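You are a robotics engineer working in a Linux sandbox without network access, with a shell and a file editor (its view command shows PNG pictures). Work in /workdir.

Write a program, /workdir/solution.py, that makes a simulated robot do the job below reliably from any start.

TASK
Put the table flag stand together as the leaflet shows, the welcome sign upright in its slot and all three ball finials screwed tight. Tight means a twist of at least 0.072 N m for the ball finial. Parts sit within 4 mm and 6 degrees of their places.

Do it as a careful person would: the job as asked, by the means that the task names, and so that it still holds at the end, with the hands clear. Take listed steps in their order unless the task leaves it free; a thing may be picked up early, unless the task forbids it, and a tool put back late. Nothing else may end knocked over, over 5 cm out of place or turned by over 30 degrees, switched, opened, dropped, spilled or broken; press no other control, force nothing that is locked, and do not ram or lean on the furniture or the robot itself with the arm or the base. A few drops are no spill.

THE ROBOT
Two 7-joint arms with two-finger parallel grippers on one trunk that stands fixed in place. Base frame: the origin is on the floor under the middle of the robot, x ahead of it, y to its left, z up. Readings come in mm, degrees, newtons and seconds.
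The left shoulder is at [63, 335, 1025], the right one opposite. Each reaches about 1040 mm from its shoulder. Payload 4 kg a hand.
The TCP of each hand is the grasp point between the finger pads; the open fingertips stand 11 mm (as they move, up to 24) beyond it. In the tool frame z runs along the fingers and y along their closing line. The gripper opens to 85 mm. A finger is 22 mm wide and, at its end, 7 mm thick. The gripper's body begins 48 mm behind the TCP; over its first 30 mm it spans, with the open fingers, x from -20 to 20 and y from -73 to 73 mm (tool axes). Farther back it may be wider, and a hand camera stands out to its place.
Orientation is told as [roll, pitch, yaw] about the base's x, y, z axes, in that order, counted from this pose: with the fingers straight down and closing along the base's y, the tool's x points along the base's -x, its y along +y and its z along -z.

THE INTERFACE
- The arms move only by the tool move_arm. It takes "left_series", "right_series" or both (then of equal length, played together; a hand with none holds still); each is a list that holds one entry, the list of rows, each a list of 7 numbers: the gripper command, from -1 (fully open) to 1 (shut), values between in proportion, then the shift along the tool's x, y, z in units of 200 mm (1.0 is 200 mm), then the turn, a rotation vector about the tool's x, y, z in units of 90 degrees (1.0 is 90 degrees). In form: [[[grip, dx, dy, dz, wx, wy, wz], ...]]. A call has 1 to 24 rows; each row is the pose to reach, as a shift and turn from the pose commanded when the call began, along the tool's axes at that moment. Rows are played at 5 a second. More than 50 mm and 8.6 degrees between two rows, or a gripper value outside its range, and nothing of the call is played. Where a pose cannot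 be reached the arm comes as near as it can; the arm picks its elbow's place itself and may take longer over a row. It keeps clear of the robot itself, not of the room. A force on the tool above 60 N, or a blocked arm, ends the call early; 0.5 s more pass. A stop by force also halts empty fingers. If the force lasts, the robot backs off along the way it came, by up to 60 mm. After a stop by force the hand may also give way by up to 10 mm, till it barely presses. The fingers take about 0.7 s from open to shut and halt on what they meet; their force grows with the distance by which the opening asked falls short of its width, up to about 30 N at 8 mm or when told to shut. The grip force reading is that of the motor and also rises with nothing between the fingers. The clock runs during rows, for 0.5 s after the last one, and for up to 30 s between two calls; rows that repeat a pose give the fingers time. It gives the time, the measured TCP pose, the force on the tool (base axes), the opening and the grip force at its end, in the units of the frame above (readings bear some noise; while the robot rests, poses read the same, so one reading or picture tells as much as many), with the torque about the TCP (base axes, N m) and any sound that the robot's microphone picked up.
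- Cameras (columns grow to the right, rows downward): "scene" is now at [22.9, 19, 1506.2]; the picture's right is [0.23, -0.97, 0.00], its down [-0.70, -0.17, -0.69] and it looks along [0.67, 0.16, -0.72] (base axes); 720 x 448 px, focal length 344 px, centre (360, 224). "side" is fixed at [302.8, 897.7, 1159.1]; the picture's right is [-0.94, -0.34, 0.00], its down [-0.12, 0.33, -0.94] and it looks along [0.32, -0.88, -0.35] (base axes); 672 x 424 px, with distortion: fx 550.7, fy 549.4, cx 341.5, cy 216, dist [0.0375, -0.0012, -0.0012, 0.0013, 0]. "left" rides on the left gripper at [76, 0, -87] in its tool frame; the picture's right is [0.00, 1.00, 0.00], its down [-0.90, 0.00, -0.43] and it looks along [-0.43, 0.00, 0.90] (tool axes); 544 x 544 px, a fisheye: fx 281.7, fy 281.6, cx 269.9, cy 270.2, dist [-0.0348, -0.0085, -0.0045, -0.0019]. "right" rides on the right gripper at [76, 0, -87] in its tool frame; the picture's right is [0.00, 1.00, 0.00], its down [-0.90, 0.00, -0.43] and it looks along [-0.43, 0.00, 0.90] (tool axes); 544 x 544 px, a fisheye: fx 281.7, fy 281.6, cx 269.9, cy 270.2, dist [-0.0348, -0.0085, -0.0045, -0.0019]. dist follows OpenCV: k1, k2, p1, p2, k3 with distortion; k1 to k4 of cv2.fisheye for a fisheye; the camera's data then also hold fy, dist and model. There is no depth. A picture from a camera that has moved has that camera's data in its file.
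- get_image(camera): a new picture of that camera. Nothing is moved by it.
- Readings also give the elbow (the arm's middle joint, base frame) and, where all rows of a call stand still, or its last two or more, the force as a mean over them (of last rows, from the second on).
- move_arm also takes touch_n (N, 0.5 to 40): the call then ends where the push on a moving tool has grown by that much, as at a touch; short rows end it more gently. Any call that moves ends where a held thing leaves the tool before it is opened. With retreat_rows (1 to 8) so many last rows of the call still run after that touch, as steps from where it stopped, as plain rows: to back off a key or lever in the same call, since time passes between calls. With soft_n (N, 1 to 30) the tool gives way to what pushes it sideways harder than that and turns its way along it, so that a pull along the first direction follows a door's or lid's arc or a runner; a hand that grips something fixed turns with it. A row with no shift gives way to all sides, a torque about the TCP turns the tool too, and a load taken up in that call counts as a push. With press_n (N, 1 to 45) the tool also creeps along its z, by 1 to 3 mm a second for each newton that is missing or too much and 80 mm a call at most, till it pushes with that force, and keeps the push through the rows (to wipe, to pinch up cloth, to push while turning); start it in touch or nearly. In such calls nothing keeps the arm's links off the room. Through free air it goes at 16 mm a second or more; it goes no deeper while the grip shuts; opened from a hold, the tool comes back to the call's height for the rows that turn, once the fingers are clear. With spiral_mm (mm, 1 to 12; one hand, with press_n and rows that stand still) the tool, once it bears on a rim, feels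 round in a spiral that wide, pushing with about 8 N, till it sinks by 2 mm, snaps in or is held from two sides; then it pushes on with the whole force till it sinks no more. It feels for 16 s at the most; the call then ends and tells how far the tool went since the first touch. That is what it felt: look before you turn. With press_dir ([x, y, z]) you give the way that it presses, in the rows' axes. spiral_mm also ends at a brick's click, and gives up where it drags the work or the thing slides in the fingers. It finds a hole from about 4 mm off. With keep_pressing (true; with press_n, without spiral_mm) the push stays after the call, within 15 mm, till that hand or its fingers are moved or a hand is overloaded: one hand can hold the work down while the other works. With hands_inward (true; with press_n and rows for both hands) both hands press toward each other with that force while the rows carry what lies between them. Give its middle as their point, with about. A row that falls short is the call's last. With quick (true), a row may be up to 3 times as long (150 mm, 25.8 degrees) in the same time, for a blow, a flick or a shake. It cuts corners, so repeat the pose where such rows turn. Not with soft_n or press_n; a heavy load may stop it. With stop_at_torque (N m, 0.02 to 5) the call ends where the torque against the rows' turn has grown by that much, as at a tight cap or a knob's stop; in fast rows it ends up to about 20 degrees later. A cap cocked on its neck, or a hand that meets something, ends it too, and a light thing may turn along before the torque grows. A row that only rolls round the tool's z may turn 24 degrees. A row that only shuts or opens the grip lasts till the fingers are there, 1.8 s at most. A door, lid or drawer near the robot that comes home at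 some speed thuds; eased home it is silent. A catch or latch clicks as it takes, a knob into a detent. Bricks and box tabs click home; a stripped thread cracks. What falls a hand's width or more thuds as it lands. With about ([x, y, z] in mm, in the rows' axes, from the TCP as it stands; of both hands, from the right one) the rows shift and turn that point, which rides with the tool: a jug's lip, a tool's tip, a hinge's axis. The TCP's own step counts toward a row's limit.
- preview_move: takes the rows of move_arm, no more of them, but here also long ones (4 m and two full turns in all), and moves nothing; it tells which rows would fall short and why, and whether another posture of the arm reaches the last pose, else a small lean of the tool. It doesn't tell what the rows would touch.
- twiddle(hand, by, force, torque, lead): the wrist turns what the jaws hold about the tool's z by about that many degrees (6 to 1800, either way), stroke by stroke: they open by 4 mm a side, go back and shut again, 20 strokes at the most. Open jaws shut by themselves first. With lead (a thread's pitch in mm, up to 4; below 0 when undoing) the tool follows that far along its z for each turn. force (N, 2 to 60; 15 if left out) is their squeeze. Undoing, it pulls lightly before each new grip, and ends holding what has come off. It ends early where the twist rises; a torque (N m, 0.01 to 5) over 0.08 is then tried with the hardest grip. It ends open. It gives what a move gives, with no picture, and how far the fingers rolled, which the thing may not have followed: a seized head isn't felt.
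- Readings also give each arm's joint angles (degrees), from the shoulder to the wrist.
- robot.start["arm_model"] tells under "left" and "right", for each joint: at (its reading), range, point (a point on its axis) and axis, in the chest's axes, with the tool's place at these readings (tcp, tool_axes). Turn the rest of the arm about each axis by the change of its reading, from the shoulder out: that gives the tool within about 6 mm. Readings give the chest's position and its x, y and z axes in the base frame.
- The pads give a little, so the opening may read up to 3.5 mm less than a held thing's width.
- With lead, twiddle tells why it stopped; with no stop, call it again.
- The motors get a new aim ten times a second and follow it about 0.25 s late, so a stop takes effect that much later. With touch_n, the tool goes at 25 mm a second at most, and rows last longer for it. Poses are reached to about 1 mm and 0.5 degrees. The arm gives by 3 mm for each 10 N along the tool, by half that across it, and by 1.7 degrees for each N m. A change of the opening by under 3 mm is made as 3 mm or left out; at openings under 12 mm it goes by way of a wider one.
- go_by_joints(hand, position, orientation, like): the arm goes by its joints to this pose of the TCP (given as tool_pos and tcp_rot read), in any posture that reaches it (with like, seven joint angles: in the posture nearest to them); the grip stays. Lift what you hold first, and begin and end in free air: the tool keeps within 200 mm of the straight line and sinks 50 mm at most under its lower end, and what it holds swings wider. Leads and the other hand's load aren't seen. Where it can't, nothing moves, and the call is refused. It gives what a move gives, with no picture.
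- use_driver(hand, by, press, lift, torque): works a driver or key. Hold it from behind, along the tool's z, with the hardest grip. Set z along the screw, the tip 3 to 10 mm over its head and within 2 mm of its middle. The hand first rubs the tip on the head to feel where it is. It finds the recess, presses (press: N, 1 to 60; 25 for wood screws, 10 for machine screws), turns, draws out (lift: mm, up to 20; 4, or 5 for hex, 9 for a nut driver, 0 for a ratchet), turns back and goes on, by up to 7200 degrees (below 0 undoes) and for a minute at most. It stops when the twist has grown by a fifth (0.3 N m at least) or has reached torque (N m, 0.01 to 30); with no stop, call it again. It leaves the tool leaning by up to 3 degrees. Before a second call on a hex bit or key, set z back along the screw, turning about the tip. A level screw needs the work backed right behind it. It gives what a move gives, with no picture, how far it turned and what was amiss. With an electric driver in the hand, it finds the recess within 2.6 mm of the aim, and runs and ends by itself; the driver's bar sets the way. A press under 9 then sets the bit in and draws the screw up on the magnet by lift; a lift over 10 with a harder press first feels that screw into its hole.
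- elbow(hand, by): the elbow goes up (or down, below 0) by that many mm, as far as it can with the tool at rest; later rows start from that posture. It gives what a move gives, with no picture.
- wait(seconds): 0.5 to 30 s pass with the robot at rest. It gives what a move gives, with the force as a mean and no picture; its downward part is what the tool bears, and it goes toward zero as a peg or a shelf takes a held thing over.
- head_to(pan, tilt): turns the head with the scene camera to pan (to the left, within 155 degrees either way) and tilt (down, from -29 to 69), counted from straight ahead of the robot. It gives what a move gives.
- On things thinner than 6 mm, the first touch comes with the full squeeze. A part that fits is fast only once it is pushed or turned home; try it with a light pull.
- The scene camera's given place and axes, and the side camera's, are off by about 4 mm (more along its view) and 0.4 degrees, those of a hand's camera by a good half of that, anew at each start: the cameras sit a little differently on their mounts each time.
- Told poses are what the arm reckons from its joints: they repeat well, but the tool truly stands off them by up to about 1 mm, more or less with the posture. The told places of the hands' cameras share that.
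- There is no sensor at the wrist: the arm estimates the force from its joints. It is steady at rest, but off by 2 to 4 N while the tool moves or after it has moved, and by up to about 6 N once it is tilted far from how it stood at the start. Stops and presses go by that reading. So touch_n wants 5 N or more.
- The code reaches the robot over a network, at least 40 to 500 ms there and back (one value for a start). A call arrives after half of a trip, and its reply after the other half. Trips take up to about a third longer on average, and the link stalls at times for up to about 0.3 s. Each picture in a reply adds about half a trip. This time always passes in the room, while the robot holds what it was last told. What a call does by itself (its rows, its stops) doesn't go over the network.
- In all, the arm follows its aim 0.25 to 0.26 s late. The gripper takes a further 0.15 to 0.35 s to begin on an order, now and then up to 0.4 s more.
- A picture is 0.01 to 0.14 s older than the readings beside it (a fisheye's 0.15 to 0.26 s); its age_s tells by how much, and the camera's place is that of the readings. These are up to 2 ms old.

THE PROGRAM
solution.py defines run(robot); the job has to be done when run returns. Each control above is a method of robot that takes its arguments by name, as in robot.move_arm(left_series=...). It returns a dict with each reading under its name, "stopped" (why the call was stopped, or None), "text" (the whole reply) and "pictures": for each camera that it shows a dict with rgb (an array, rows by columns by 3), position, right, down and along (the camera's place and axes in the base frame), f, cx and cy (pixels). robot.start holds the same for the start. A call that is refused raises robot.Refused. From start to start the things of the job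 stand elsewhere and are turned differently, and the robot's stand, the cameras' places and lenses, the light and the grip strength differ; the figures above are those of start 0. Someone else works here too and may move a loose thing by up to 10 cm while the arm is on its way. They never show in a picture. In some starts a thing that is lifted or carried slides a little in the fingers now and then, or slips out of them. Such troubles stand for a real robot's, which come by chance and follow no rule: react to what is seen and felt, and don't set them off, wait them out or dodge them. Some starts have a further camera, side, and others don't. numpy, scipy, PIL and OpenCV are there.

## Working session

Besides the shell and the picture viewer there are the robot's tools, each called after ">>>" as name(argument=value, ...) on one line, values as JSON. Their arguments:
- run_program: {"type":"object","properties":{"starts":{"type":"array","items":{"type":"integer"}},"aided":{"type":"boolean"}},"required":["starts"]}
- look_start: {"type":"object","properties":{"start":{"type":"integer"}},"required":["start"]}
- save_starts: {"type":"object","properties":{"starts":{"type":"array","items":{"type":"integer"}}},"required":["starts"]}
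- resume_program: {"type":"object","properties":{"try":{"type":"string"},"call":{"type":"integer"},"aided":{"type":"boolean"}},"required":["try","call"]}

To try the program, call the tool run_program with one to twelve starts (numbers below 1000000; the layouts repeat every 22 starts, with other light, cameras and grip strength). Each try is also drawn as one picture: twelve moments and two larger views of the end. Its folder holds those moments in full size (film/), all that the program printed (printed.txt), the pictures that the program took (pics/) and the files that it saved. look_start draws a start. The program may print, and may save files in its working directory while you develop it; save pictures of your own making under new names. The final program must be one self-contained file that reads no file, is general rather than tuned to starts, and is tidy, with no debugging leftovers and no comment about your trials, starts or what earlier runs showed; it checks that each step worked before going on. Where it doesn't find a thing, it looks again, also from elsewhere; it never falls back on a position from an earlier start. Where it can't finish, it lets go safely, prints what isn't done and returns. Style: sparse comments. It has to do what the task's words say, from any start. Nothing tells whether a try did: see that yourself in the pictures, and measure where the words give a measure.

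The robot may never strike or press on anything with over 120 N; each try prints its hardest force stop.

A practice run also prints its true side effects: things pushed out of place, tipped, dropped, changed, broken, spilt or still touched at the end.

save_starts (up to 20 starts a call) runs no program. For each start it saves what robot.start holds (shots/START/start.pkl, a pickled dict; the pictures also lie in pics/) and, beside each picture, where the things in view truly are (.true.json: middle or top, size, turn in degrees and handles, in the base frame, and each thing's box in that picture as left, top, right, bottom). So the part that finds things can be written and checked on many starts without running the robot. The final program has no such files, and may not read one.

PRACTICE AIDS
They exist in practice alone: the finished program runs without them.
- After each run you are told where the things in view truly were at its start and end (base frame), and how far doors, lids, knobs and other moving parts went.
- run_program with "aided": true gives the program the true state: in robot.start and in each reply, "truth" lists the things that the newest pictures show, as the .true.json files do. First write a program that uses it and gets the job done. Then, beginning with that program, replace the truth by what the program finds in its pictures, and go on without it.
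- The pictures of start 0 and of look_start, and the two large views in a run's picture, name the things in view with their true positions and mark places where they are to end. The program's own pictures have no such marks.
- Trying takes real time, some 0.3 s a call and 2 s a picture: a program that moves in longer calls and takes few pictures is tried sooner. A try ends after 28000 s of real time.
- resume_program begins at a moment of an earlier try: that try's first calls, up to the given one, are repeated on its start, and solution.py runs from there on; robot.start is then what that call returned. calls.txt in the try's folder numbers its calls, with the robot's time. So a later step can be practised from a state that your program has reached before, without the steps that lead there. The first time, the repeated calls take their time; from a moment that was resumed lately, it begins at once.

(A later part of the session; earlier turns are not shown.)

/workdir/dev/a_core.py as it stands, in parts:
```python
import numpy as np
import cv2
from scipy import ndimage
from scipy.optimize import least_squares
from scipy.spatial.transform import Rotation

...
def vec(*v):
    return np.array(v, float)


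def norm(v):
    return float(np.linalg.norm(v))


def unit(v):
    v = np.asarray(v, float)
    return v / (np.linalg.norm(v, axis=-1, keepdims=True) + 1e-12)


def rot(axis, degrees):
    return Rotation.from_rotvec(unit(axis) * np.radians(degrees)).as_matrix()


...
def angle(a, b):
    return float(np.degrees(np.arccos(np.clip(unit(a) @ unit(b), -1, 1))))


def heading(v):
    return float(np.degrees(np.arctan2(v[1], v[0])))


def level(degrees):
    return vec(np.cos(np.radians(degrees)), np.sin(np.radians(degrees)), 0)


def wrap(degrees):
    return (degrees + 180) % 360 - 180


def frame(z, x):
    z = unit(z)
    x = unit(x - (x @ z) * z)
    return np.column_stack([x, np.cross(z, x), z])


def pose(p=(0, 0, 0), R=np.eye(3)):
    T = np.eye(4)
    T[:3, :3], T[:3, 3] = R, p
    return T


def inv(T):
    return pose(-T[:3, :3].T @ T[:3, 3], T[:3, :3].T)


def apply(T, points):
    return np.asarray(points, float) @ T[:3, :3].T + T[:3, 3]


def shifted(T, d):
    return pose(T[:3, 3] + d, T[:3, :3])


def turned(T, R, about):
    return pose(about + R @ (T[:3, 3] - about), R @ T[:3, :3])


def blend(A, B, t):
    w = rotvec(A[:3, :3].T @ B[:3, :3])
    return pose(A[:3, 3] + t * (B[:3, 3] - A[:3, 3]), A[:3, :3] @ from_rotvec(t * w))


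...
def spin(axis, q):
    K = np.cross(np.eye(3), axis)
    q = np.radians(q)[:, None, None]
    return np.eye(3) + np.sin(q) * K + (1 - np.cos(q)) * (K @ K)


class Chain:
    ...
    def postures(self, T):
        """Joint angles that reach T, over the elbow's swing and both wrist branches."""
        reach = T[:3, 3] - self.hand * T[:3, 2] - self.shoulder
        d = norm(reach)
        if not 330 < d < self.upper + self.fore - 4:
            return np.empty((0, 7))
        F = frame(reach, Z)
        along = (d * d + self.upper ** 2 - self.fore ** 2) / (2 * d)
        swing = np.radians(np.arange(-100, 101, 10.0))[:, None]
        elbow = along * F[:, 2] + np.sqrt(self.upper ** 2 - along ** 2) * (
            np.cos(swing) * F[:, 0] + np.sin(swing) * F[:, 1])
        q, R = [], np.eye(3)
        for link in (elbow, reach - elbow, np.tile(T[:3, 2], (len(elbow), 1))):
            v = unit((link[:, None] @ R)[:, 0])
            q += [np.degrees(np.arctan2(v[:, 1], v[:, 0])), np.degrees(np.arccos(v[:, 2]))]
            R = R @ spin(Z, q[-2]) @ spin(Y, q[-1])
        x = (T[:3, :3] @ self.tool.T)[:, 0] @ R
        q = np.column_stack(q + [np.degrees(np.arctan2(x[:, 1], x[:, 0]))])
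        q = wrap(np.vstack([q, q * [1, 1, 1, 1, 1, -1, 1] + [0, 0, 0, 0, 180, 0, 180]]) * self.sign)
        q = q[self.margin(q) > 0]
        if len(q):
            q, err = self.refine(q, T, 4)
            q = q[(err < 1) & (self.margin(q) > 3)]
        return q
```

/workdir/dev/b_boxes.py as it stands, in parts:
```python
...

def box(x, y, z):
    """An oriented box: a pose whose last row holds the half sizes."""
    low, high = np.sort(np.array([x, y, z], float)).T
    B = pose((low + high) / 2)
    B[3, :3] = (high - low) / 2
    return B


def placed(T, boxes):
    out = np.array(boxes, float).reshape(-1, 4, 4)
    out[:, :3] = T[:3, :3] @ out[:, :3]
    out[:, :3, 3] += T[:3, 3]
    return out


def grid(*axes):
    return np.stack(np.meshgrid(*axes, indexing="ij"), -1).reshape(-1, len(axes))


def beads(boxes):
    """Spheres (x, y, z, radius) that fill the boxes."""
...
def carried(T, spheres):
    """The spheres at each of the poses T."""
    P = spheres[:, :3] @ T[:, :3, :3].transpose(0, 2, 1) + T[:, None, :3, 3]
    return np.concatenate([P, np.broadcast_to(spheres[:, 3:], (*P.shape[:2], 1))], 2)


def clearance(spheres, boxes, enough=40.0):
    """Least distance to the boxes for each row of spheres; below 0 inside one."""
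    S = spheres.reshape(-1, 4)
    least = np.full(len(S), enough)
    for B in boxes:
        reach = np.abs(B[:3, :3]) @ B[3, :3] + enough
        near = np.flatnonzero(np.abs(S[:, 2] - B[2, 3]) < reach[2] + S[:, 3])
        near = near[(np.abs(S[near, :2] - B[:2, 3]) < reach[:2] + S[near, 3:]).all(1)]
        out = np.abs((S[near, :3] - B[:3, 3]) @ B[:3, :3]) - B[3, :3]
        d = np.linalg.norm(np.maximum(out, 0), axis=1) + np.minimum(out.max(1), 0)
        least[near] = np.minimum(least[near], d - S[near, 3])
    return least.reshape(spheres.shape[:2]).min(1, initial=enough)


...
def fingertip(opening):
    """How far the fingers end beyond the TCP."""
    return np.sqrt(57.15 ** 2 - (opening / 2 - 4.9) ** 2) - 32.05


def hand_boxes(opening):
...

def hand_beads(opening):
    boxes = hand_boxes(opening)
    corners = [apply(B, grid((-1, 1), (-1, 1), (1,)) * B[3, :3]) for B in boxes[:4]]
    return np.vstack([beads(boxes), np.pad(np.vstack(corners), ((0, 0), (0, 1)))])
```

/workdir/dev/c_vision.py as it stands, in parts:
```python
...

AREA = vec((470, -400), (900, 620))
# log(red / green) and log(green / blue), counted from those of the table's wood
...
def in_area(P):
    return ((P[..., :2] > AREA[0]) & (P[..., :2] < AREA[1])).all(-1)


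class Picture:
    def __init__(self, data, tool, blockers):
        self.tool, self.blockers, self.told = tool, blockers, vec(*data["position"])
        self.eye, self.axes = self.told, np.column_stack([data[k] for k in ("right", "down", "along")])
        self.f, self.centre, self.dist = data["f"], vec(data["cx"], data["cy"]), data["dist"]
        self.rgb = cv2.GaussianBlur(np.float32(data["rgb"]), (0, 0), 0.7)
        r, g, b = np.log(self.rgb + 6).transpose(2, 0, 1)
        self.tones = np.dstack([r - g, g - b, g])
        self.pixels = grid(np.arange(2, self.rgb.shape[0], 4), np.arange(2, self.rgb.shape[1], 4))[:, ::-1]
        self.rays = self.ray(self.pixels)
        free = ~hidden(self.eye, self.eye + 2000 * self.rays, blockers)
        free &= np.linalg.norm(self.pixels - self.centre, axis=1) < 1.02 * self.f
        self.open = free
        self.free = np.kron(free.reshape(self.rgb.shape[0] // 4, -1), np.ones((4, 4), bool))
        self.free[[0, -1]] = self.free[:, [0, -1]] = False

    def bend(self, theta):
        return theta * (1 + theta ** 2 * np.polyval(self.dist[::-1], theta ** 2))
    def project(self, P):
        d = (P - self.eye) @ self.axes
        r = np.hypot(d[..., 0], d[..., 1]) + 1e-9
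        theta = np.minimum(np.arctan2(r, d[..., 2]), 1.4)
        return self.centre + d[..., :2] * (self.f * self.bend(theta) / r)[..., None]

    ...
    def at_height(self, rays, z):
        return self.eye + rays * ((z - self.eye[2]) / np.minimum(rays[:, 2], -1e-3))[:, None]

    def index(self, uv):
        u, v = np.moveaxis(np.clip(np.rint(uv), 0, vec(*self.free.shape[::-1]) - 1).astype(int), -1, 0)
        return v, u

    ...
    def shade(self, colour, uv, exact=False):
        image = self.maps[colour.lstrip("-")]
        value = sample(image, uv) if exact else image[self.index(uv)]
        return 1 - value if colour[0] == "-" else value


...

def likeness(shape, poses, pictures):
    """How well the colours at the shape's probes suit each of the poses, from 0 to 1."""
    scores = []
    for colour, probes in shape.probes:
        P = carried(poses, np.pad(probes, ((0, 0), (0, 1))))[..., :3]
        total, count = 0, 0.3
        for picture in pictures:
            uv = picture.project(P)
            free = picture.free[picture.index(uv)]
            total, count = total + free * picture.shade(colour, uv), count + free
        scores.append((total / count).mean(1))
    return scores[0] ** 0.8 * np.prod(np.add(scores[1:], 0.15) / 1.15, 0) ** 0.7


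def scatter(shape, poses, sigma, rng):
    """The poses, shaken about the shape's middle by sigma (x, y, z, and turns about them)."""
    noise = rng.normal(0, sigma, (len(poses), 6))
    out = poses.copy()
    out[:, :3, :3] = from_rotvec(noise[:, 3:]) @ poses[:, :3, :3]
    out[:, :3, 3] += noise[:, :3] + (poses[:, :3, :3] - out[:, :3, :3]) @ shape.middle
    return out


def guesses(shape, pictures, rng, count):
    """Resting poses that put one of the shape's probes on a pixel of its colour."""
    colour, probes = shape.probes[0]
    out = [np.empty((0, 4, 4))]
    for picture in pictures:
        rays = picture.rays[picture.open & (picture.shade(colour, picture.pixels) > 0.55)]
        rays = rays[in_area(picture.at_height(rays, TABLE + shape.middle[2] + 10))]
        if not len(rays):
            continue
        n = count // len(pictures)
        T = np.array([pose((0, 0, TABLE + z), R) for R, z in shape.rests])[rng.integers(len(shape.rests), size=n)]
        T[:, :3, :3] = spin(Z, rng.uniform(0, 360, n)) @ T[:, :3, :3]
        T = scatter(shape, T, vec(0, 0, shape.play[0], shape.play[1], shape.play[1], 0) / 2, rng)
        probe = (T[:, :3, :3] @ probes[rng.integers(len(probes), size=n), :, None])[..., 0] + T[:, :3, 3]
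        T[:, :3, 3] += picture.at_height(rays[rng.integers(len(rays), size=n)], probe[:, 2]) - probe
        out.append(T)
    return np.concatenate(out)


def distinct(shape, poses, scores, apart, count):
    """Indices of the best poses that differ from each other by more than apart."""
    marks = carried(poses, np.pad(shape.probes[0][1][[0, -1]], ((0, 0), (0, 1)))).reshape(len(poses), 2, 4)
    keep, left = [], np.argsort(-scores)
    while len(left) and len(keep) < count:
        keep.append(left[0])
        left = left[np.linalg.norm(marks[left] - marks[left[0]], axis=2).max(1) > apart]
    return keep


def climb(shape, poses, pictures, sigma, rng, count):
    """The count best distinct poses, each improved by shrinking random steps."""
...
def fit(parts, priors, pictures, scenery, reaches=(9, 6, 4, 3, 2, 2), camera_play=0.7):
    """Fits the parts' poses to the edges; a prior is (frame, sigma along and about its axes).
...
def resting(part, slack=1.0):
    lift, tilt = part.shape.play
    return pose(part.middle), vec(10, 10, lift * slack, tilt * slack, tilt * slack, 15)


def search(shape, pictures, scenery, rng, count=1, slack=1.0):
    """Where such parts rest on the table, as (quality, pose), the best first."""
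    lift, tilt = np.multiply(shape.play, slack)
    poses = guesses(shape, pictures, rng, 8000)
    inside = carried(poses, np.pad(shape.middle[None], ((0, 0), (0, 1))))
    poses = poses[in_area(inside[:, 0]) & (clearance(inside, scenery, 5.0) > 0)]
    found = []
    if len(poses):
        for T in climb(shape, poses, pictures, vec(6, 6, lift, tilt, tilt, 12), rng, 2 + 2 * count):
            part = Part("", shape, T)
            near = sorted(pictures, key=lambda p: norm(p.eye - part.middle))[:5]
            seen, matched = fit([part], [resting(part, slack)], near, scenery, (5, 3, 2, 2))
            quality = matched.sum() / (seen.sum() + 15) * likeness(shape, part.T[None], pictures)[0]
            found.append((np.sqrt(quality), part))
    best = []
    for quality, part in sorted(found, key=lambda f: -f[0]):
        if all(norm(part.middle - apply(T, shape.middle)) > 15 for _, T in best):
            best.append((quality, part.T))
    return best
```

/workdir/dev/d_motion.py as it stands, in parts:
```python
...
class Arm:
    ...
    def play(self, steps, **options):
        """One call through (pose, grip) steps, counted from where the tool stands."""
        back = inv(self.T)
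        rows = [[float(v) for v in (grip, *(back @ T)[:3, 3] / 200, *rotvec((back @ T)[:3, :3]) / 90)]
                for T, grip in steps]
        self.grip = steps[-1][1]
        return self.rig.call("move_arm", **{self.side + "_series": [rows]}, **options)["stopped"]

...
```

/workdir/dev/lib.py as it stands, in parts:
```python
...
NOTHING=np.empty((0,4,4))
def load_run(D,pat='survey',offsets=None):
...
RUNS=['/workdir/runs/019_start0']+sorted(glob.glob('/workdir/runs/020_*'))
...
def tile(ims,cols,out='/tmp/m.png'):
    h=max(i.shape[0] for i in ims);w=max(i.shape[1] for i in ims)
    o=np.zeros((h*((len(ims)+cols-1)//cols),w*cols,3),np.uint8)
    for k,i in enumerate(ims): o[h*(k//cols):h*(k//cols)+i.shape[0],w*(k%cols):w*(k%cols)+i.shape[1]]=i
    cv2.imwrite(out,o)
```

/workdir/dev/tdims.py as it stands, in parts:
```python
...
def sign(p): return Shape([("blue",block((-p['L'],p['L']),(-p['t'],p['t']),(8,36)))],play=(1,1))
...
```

```bash
cd /workdir/dev; python - <<'E'
s=open('a_core.py').read()
s=s.replace("""import numpy as np
import cv2
from scipy import ndimage
from scipy.optimize import least_squares
from scipy""","""import cv2
import numpy as np
from scipy""")
s=s.replace('''def shifted(T, d):
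    return pose(T[:3, 3] + d, T[:3, :3])
''','''def shifted(T, d):
    out = np.array(T)
    out[..., :3, 3] += d
    return out


def backed(T, distance):
    return shifted(T, -distance * T[..., :3, 2])
''')
s=s.replace('''def blend(A, B, t):''','''def swing(a, b):
    """The shortest turn that takes direction a to b."""
    return rot(np.cross(a, b), angle(a, b))


def blend(A, B, t):''')
s=s.replace("swing = np.radians(np.arange(-100, 101, 10.0))[:, None]","around = np.radians(np.arange(-100, 101, 10.0))[:, None]").replace("np.cos(swing) * F[:, 0] + np.sin(swing) * F[:, 1]","np.cos(around) * F[:, 0] + np.sin(around) * F[:, 1]")
open('a_core.py','w').write(s)
s=open('b_boxes.py').read()
s=s.replace('''def box(x, y, z):''','''NOTHING = np.empty((0, 4, 4))


def box(x, y, z):''')
s=s.replace('''    """The spheres at each of the poses T."""
    P = spheres[:, :3] @ T[:, :3, :3].transpose(0, 2, 1) + T[:, None, :3, 3]
    return np.concatenate([P, np.broadcast_to(spheres[:, 3:], (*P.shape[:2], 1))], 2)
''','''    """The spheres, or points, at each of the poses T."""
    P = spheres[:, :3] @ T[:, :3, :3].transpose(0, 2, 1) + T[:, None, :3, 3]
    return np.concatenate([P, np.broadcast_to(spheres[:, 3:], (*P.shape[:2], spheres.shape[1] - 3))], 2)


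def dots(points):
    return np.concatenate([points, 0 * points[..., :1]], -1)
''')
s=s.replace('''    S = spheres.reshape(-1, 4)
    least = np.full(len(S), enough)
    for B in boxes:
        reach = np.abs(B[:3, :3]) @ B[3, :3] + enough
''','''    S = spheres.reshape(-1, 4)
    least = np.full(len(S), float(enough))
    for B in boxes:
        reach = np.abs(B[:3, :3]) @ B[3, :3] + enough
''')
s=s.replace('''def hand_beads(opening):
    boxes = hand_boxes(opening)
    corners = [apply(B, grid((-1, 1), (-1, 1), (1,)) * B[3, :3]) for B in boxes[:4]]
    return np.vstack([beads(boxes), np.pad(np.vstack(corners), ((0, 0), (0, 1)))])''','''def finger_beads(opening):
    boxes = hand_boxes(opening)[:4]
    corners = [apply(B, grid((-1, 1), (-1, 1), (1,)) * B[3, :3]) for B in boxes]
    return np.vstack([beads(boxes), dots(np.vstack(corners))])


def palm_beads(opening):
    return beads(hand_boxes(opening)[4:])


def hand_beads(opening):
    return np.vstack([finger_beads(opening), palm_beads(opening)])''')
open('b_boxes.py','w').write(s)
E
cat > b_shapes.py <<'E'


# ------------------------------------------------------------------ shapes

TABLE = 740.0
UPRIGHT = np.eye(3)
ROLLS = range(0, 360, 15)


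def block(x, y, z):
    return grid(x, y, z).astype(float)


def drum(radius, z, x=0.0, y=0.0):
    ring = radius * np.array([level(a) for a in range(0, 360, 12)])
    return np.vstack([ring + (x, y, height) for height in z])


def ball(radius, z):
    return np.vstack([drum(radius * np.cos(a), [z + radius * np.sin(a)]) for a in np.linspace(-1.5, 1.5, 17)])


def diamond(half_x, half_z, y):
    return vec((-half_x, 0, 0), (0, 0, half_z), (half_x, 0, 0), (0, 0, -half_z)) + (36, y, 0)


class Shape:
    """Convex solids and flat marks for the edge fit, coloured probes for the search.

    rests lists the ways it can stand or lie, as (axes, height of the origin over the table);
    play is how far it may be off such a rest, in mm and degrees.
    """

    def __init__(self, solids, probes=(), rests=(), marks=(), play=(0.5, 0.1), axes=UPRIGHT):
        self.solids, self.probes, self.rests, self.marks, self.play = solids, probes, rests, marks, play
        self.boxes = placed(pose(R=axes), [box(*zip((V @ axes).min(0), (V @ axes).max(0))) for _, V in solids])
        self.corners = np.vstack([V for _, V in solids])
        self.middle = (self.corners.min(0) + self.corners.max(0)) / 2
        self.grasps = []


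class Grasps:
    """Ways to pinch a shape at one width, each given as (point, closing line, approach, depth, cost).

    The fingertips end depth past the point; bite is the least that they must reach below it
    where a surface is in their way. The hand camera is best on the side that camera points to.
    """

    def __init__(self, shape, width, opening, ways, camera, bite=6.0, shut=0.0):
        self.width, self.opening, self.bite, self.shut = width, opening, bite, shut
        rows = [(pose(point - (fingertip(width) - depth) * unit(z), frame(z, side * np.cross(y, z))), depth, cost)
                for point, y, z, depth, cost in ways for side in (1, -1)]
        T, depth, cost = map(np.array, zip(*rows))
        free = clearance(carried(np.linalg.inv(T), beads(shape.boxes)), hand_boxes(width + 2), 2) > -1
        self.T, self.depth, self.cost = T[free], depth[free], (cost - T[:, :3, 0] @ camera)[free]
        shape.grasps.append(self)


def around_axis(heights, slopes, best):
    return [(height * Z, level(roll + 90), rot(level(roll + 90), -slope) @ -Z, 11, abs(slope - best) / 30)
            for height in heights for slope in slopes for roll in ROLLS]


def base_shape():
    return Shape(
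        [("white", block((-120, 120), (-37.5, 37.5), (0, 8))), ("white", block((-120, 120), (-9.5, 37.5), (8, 30))),
         ("brass", block((-53, 53), (-30.2, -19.6), (8, 16)))],
        [("white", grid((-112, -60, -30, 30, 60, 112), (-3, 31), (30,))),
         ("white", grid((-110, -75, 75, 110), (-31,), (8,))),
         ("-white", np.vstack([grid((-135, 135), (-25, 0, 25), (15,)), grid((-100, 0, 100), (-50, 55), (15,))])),
         ("brass", grid((-40, 0, 40), (-29, -21), (15,)))],
        [(UPRIGHT, 0)], [("dark", drum(4.7, [30.0], *hole[:2])) for hole in HOLES])


def sign_shape():
    shape = Shape(
        [("blue", block((-49.7, 49.7), (-1.9, 1.9), (0, 36)))],
        [("blue", np.vstack([grid(np.linspace(-46, 46, 7), (0,), (29, 34)), grid((-47, 47), (0,), (12, 21))])),
         ("-blue", np.vstack([grid((-57, 57), (0,), (12, 30)), grid((-35, 0, 35), (-9, 9), (44,))]))],
        [(UPRIGHT, 8), (rot(X, 90), 2)], play=(1, 1))
    Grasps(shape, 4, 12, [(vec(x, 0, z), Y, rot(Y, lean) @ -Z, 7, abs(x) / 25 + abs(lean) / 40 + z / 4)
                          for x in (-40, -20, 0, 20, 40) for z in (26, 29) for lean in range(-75, 76, 15)], 0 * Z)
    return shape


def mast_shape(extra):
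    steps = [(4.8, 0, 21), (8.7, 21, 25), (5.9, 25, 75 + extra), (3.3, 75 + extra, 127 + extra),
             (2.3, 127 + extra, 137 + extra)]
    shape = Shape([("brass", drum(r, z)) for r, *z in steps],
                  [("brass", grid((0,), (0,), np.linspace(24, 130 + extra, 14))),
                   ("-brass", grid((0,), (0,), (150 + extra, 160 + extra, 170 + extra)))],
                  [(UPRIGHT, 7), (rot(Y, 94), 10)], play=(1, 1.5))
    Grasps(shape, 12, 26, around_axis([58], (35, 45, 60, 75, 90, 105), 45), -1.5 * Z, bite=5)
    return shape


def finial_shape():
    shape = Shape(
        [("brass", drum(6.8, (0, 8))), ("brass", drum(8, (8, 13.2))), ("brass", ball(8.8, 21))],
        [("brass", np.vstack([grid((0,), (-4, 4), (2, 8)), grid((0,), (-6.5, 0, 6.5), (13, 21)), [(0, 0, 27)]])),
         ("-brass", np.vstack([grid((0,), (-10, 10), (1, 5)), grid((0,), (-13, 13), (21,)), [(0, 0, -6), (0, 0, 35)]]))],
        [(rot(Y, 88), 8)], play=(0.7, 3))
    Grasps(shape, 18, 28, around_axis([BALL], (45, 60, 75, 90, 105, 120, 135), 60), -Z, bite=6)
    return shape


def flag_shape(colour, mark):
    halves = [np.array([(x, y, s * z) for x, z in ((6, 0), (66, 0), (77.6, 27.5), (6, 27.5)) for y in (-0.8, 0.8)])
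              for s in (1, -1)]
    cloth = (colour, np.vstack([grid((0, 14, 58), (0,), (-22, 0, 22)), grid((36, 70), (0,), (-23, 23)),
                                grid((0,), (-5, 5), (-22, 22))]))
    emblem = (mark, diamond(10.5, 12, 0))
    around = ("-" + colour, np.vstack([grid((-13,), (0,), (-15, 15)), grid((15, 65), (0,), (-35, 35)), [(76, 0, 0)]]))
    shape = Shape([(colour, drum(6.9, (-27.4, 27.4)))] + [(colour, half) for half in halves],
                  [emblem, cloth, around] if colour == "white" else [cloth, emblem, around],
                  [(UPRIGHT, 27.5), (UPRIGHT, 41.5), (rot(Y, 4.7) @ rot(X, 90), 7), (rot(X, 90), 17)],
                  [(c, diamond(*size, y)) for c, size in ((mark, (14.3, 16.4)), ("-" + mark, (6.2, 7.1)))
                   for y in (-0.85, 0.85)], play=(5, 10))
    both = (1, -1)
    Grasps(shape, 1.6, 16, [(vec(x, 0, 17 * s), Y, rot(Y, lean) @ Z * -s, 9, x / 30 + abs(lean) / 40)
                            for x in (23, 30, 44) for s in both for lean in range(-75, 76, 15)], -0.7 * X)
    Grasps(shape, 55, 63, [(vec(x, 0, 0), Z, rot(Z, lean) @ Y * s, 8, x / 10 + abs(lean) / 12)
                           for x in (21, 26, 32, 40) for s in both for lean in range(-50, 51, 10)],
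           -0.7 * X, bite=2.8, shut=47)
    Grasps(shape, 14, 20, [(vec(0, 0, z), rot(Z, s * tilt) @ X, rot(Z, s * tilt) @ rot(X, lean) @ Y * -s,
                            (0.17 * tilt - 11 * abs(np.sin(np.radians(lean)))) / np.cos(np.radians(lean)),
                            7 + abs(lean) / 15 + abs(tilt - 20) / 10 + abs(z) / 15)
                           for z in (-12, 0, 12) for s in both for tilt in (10, 20, 30, 45)
                           for lean in range(-30, 31, 15)], 0 * Z, bite=1.5)
    return shape


def flag_holder_shape():
    inside = np.vstack([grid((-47, 47), np.linspace(-95, 95, 5), (14,)), grid((-24, 0, 24), (-95, 95), (14,))])
    outside = inside + 13 * np.sign(inside) * (np.abs(inside) == (47, 95, -1))
    pegs = [("peg", drum(3, (14, 42), -34, y)) for y in (-70, 0, 70)]
    return Shape([("board", block((-52.5, 52.5), (-100, 100), (0, 14))), *pegs],
                 [("board", inside), ("-board", outside)], [(UPRIGHT, 0)])


def leaflet_shape():
    R = rot(X, -25)
    return Shape([("white", block((-210, 210), (0, 2), (0, 294)) @ R.T)],
                 [("white", np.vstack([grid(np.linspace(-200, 200, 9), (0,), (6, 20)),
                                       grid((-203, 203), (0,), (50, 90, 130))]) @ R.T),
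                  ("-white", np.vstack([grid((-222, 222), (0,), (10, 50, 90)) @ R.T,
                                        grid(np.linspace(-200, 200, 7), (-12,), (0,))]))],
                 [(UPRIGHT, 0)], play=(0.5, 0.5), axes=R)


HOLES = [vec(x, 14, 30) for x in (-90, 0, 90)]
SLOT = vec(0, -24.9, 16)
BALL = 21.0
BASE, SIGN, FINIAL, LEAFLET = base_shape(), sign_shape(), finial_shape(), leaflet_shape()
SHORT_MAST, TALL_MAST, FLAG_HOLDER = mast_shape(0), mast_shape(35), flag_holder_shape()
PINK_FLAG, RED_FLAG, WHITE_FLAG = flag_shape("pink", "white"), flag_shape("red", "white"), flag_shape("white", "blue")
SIGN_HOLDER = Shape([("board", block((-60, 60), (-18, 18), (0, 8))), ("board", block((-55, 55), (-7, 7), (8, 16)))])
MAST_HOLDER = Shape([("board", block((-100, 100), (-35, 35), (0, 28)))])


class Part:
    """A thing on the table, or riding on a host: another part or a hand."""

    def __init__(self, name, shape, T=None):
        self.name, self.shape, self.host, self.local = name, shape, None, T

    @property
    def T(self):
        return self.host.T @ self.local if self.host else self.local

    @T.setter
    def T(self, T):
        self.local = inv(self.host.T) @ T if self.host else T

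    def hand_to(self, host):
        T, self.host = self.T, host
        self.T = T

    @property
    def boxes(self):
        return NOTHING if self.local is None else placed(self.T, self.shape.boxes)

    @property
    def middle(self):
        return apply(self.T, self.shape.middle)
E
python - <<'E'
s=open('/workdir/dev/c_vision.py').read()
s=s.replace('AREA = vec((470, -400), (900, 620))','AREA = vec((470, -430), (1000, 640))')
s=s.replace('''class Picture:
    def __init__(self, data, tool, blockers):
        self.tool, self.blockers, self.told = tool, blockers, vec(*data["position"])
''','''class Picture:
    """A hand camera's picture; blockers are the robot's own boxes in it."""

    def __init__(self, data, tool, blockers):
        self.tool, self.blockers, self.told = tool, blockers, vec(*data["position"])
''')
s=s.replace('''        self.free[[0, -1]] = self.free[:, [0, -1]] = False
''','''        self.free[[0, -1]] = self.free[:, [0, -1]] = False
        self.maps = {}
''')
a=s.index('def likeness'); b=s.index('def scatter')
s=s[:a]+'''def agreement(colour, P, pictures):
    total, count = 0, 0.3
    for picture in pictures:
        uv = picture.project(P)
        free = picture.free[picture.index(uv)]
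        total, count = total + free * picture.shade(colour, uv), count + free
    return total / count


def likeness(shape, poses, pictures):
    """How well the colours at the shape's probes suit each of the poses, from 0 to 1."""
    scores = [agreement(colour, carried(poses, probes), pictures).mean(1) for colour, probes in shape.probes]
    return scores[0] ** 0.8 * np.prod(np.add(scores[1:], 0.15) / 1.15, 0) ** 0.7


'''+s[b:]
a=s.index('def guesses'); b=s.index('def distinct')
s=s[:a]+'''def guesses(shape, pictures, scenery, rng, count):
    """Resting poses that put one of the shape's probes where the pictures agree on its colour."""
    colour, probes = shape.probes[0]
    rests = np.array([pose((0, 0, TABLE + z), R) for R, z in shape.rests])
    T = scatter(shape, rests[rng.integers(len(rests), size=600)], vec(0, 0, *shape.play, shape.play[1], 0) / 2, rng)
    pins = carried(T, probes)[np.arange(len(T)), rng.integers(len(probes), size=len(T))]
    which, spots = [np.empty(0, int)], [np.empty((0, 3))]
    for picture in pictures:
        rays = picture.rays[picture.open & (picture.shade(colour, picture.pixels) > 0.5)]
        if len(rays):
            which.append(rng.integers(len(T), size=3000))
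            spots.append(picture.at_height(rays[rng.integers(len(rays), size=3000)], pins[which[-1], 2]))
    which, spots = np.concatenate(which), np.vstack(spots)
    weight = in_area(spots) * agreement(colour, spots, pictures) ** 3 * (clearance(dots(spots[:, None]), scenery, 4) > 3)
    if weight.sum() < 1:
        return NOTHING
    _, cell, crowd = np.unique(np.floor(spots / 20), axis=0, return_inverse=True, return_counts=True)
    weight /= crowd[cell] + 10
    chosen = rng.choice(len(spots), count, p=weight / weight.sum())
    turns = np.tile(np.eye(4), (count, 1, 1))
    turns[:, :3, :3], turns[:, :3, 3] = spin(Z, rng.uniform(0, 360, count)), spots[chosen]
    return turns @ shifted(T[which[chosen]], -pins[which[chosen]])


'''+s[b:]
s=s.replace("marks = carried(poses, np.pad(shape.probes[0][1][[0, -1]], ((0, 0), (0, 1)))).reshape(len(poses), 2, 4)","marks = carried(poses, shape.probes[0][1][[0, -1]])")
a=s.index('def search')
s=s[:a]+'''def search(shape, pictures, scenery, rng, count=1, slack=1.0):
    """Where such parts rest on the table, as (quality, pose), the best first."""
    lift, tilt = np.multiply(shape.play, slack)
    poses = guesses(shape, pictures, scenery, rng, 5000)
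    found = []
    if len(poses):
        for T in climb(shape, poses, pictures, vec(6, 6, lift, tilt, tilt, 12), rng, 2 + 2 * count):
            part = Part("", shape, T)
            near = sorted(pictures, key=lambda p: norm(p.eye - part.middle))[:6]
            seen, matched = fit([part], [resting(part, slack)], near, scenery, (5, 3, 2, 2))
            quality = matched.sum() / (seen.sum() + 15) * likeness(shape, part.T[None], near)[0]
            if clearance(dots(part.middle[None, None]), scenery, 1)[0] > 0:
                found.append((np.sqrt(quality), part))
    best = []
    for quality, part in sorted(found, key=lambda f: -f[0]):
        if all(norm(part.middle - apply(T, shape.middle)) > 15 for _, T in best):
            best.append((quality, part.T))
    return best


def lens_offset(pictures, opening):
    """How far the camera sits off its told place, from where it sees the open fingers' pads."""
    pads = Shape([("dark", vec((-11, 0, 0), (8, 0, 0), (-11, 0, -30)) + (0, side * opening / 2, fingertip(opening)))
                  for side in (1, -1)])
    rows = []
    for picture in map(copy.copy, pictures):
        picture.blockers, picture.free = NOTHING, np.ones_like(picture.free)
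        part = Part("", pads, picture.tool)
        _, matched = fit([part], [(picture.tool, vec(5, 5, 5, 0, 0, 0))], [picture], NOTHING, (12, 8, 5, 3, 2, 2), 0)
        rows.append((matched.sum(), *-(inv(picture.tool) @ part.T)[:3, 3]))
    return np.median(sorted(rows)[len(rows) // 3:], 0)[1:]
'''
open('/workdir/dev/c_vision.py','w').write(s)
s=open('/workdir/dev/a_core.py').read()
open('/workdir/dev/a_core.py','w').write("import copy\n\n"+s)
E
cat > tsearch.py <<'E'
from lib import *
ORDER=(('leaflet',LEAFLET,1),('flag stand base',BASE,1),('welcome sign',SIGN,1),('tall mast',TALL_MAST,1),('short mast',SHORT_MAST,2),('pink flag',PINK_FLAG,1),('red flag',RED_FLAG,1),('white flag',WHITE_FLAG,1),('ball finial',FINIAL,3),('flag holder',FLAG_HOLDER,1))
for D in RUNS[int(sys.argv[1]):int(sys.argv[2])]:
    ps=load_run(D); tr=ps[-1].truth; rng=np.random.default_rng(0); parts=[]; t0=time.time(); out=[]
    for name,shape,count in ORDER:
        sc=np.concatenate([NOTHING]+[p.boxes for p in parts])
        res=search(shape,ps,sc,rng,count)
        if len(res)<count: out.append('!!MISSING')
        for k,(q,T) in enumerate(res[:count]):
            P=Part(name,shape,T); parts.append(P)
            t=min([t for t in tr if t['name']==name],key=lambda t:norm(P.middle-t['centre']))
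            yaw=heading(-T[:3,2] if 'finial' in name else T[:3,0]); dy=wrap(yaw-t['yaw'])
            if 'sign' in name or 'mast h' in name: dy=wrap(2*dy)/2
            if name.endswith('mast'): dy=0
            e=norm(P.middle-t['centre'])
            if name=='leaflet': e=norm(apply(T,(0,96,133))-t['centre'])
            out.append('%s%s%.0f/%.0f/%.0f'%('!!' if e>5 or abs(dy)>8 else '',''.join(w[0] for w in name.split()),q*100,e,dy))
        out[-1]+='(%.0f)'%(100*res[count][0] if len(res)>count else 0)
        for n,sh,h in (('sign holder',SIGN_HOLDER,'welcome sign'),('mast holder',MAST_HOLDER,'short mast')):
            if h==name:
                t=[t for t in tr if t['name']==n][0]; parts.append(Part(n,sh,pose((*t['centre'][:2],740),rot(Z,t['yaw']+90*('mast' in n)))))
    print(D[-2:],'%.0fs'%(time.time()-t0),*out)
    pickle.dump([(p.name,p.T) for p in parts],open(D+'/found.pkl','wb'))
E
time python -c "
from lib import *
print([[len(g.T) for g in s.grasps] for s in (SIGN,SHORT_MAST,TALL_MAST,FINIAL,RED_FLAG)])"; python tsearch.py 0 7 > /tmp/a.txt & python tsearch.py 7 13; wait; cat /tmp/a.txt
```

```text
[[204], [288], [288], [336], [104, 176, 240]]
37 4s !!l79/7/-0(55) fsb50/1/-0(28) ws40/1/-1(31) tm75/2/0(51) sm64/2/0 sm56/1/0(27) pf80/1/0(28) rf78/1/0(0) wf76/1/-0(0) bf69/2/1 bf68/1/0 bf66/2/-1(0) fh49/1/-0(27)
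38 4s !!l75/6/-0(54) fsb47/2/-1(26) !!ws37/268/-1(33) tm75/1/0(50) sm71/2/0 sm64/2/0(37) pf48/1/-0(23) !!rf20/55/104(20) wf72/1/-0(0) bf71/1/-2 bf67/1/-0 bf64/1/2(0) fh43/1/-0(28)
39 4s l73/3/-0(56) fsb53/1/0(28) ws43/1/-0(37) tm72/1/0(53) sm70/1/0 sm69/1/0(18) pf64/1/-0(22) rf71/1/0(0) wf52/1/0(17) bf75/2/4 bf71/1/-1 bf69/1/-0(0) fh46/2/0(29)
40 4s l70/4/-0(55) fsb53/1/-0(27) ws53/2/0(45) tm74/1/0(50) sm70/2/0 sm68/1/0(24) pf46/2/1(22) !!rf24/64/130(19) wf75/1/0(0) bf74/1/4 bf72/1/1 bf70/1/-0(0) fh48/1/0(0)
41 4s l73/3/-0(55) fsb42/1/-0(21) ws34/3/0(0) tm70/2/0(48) sm69/2/0 sm68/2/0(40) !!pf22/35/-59(16) rf67/1/0(0) wf34/2/0(0) bf71/2/2 bf67/1/3 bf66/1/1(0) fh47/1/-0(29)
43 4s !!l78/5/-0(55) fsb39/1/0(20) ws36/3/-1(28) tm75/1/0(49) sm67/2/0 sm67/3/0(25) pf49/3/-1(20) rf46/2/-0(27) wf72/2/-0(0) bf72/0/-0 bf72/2/1 bf70/1/2(0) fh49/0/-0(29)
t0 4s l75/4/0(56) fsb44/2/0(29) ws44/2/-0(36) tm70/1/0(48) sm70/1/0 sm63/1/0(24) pf56/1/0(20) rf77/1/-0(0) wf67/1/0(0) bf70/2/-2 bf70/2/1 bf61/2/1(0) fh42/1/0(29)
26 4s l72/4/1(56) fsb47/2/0(27) ws41/2/0(0) tm71/2/0(48) sm70/1/0 sm62/2/0(24) pf47/4/0(21) !!rf21/65/-146(20) wf66/1/-0(0) bf69/2/0 bf62/2/7 !!bf51/2/-174(0) fh44/2/-1(25)
28 4s l76/4/-0(53) fsb43/2/-1(23) !!ws35/267/2(23) tm68/2/0(46) sm63/1/0 sm62/2/0(30) pf75/2/0(0) rf44/1/-1(17) wf39/2/-0(16) bf73/1/-2 bf62/2/1 bf60/2/0(0) fh33/3/-0(20)
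30 4s l75/4/-0(54) fsb46/1/1(26) ws39/3/0(0) tm74/1/0(47) sm66/2/0 sm66/1/0(25) pf41/1/-1(29) rf36/4/-0(0) wf21/3/0(14) bf74/2/0 bf71/2/1 bf61/1/-0(0) fh38/1/-0(27)
31 4s l72/3/-0(56) fsb42/1/0(24) ws39/1/0(33) tm71/2/0(48) sm67/2/0 sm64/0/0(29) pf79/2/1(0) rf41/1/0(16) wf44/1/-0(18) bf70/1/1 bf65/1/3 bf61/1/-3(0) fh43/1/0(24)
33 5s l74/1/1(55) fsb49/1/0(27) ws41/1/-0(28) tm72/2/0(50) sm74/2/0 sm67/2/0(26) pf53/1/0(19) rf46/1/0(18) wf77/1/0(0) bf71/2/0 bf65/3/0 bf61/1/-0(0) fh52/1/1(31)
34 5s l77/2/-0(59) fsb47/1/-1(24) !!ws35/302/11(22) tm75/1/0(50) sm74/1/0 sm68/0/0(20) pf57/1/-1(28) rf77/1/-0(0) wf55/1/0(16) bf72/0/-1 bf71/2/0 bf68/2/-1(0) fh54/2/0(39)
real	0m0.616s
user	0m0.659s
sys	0m0.080s
```

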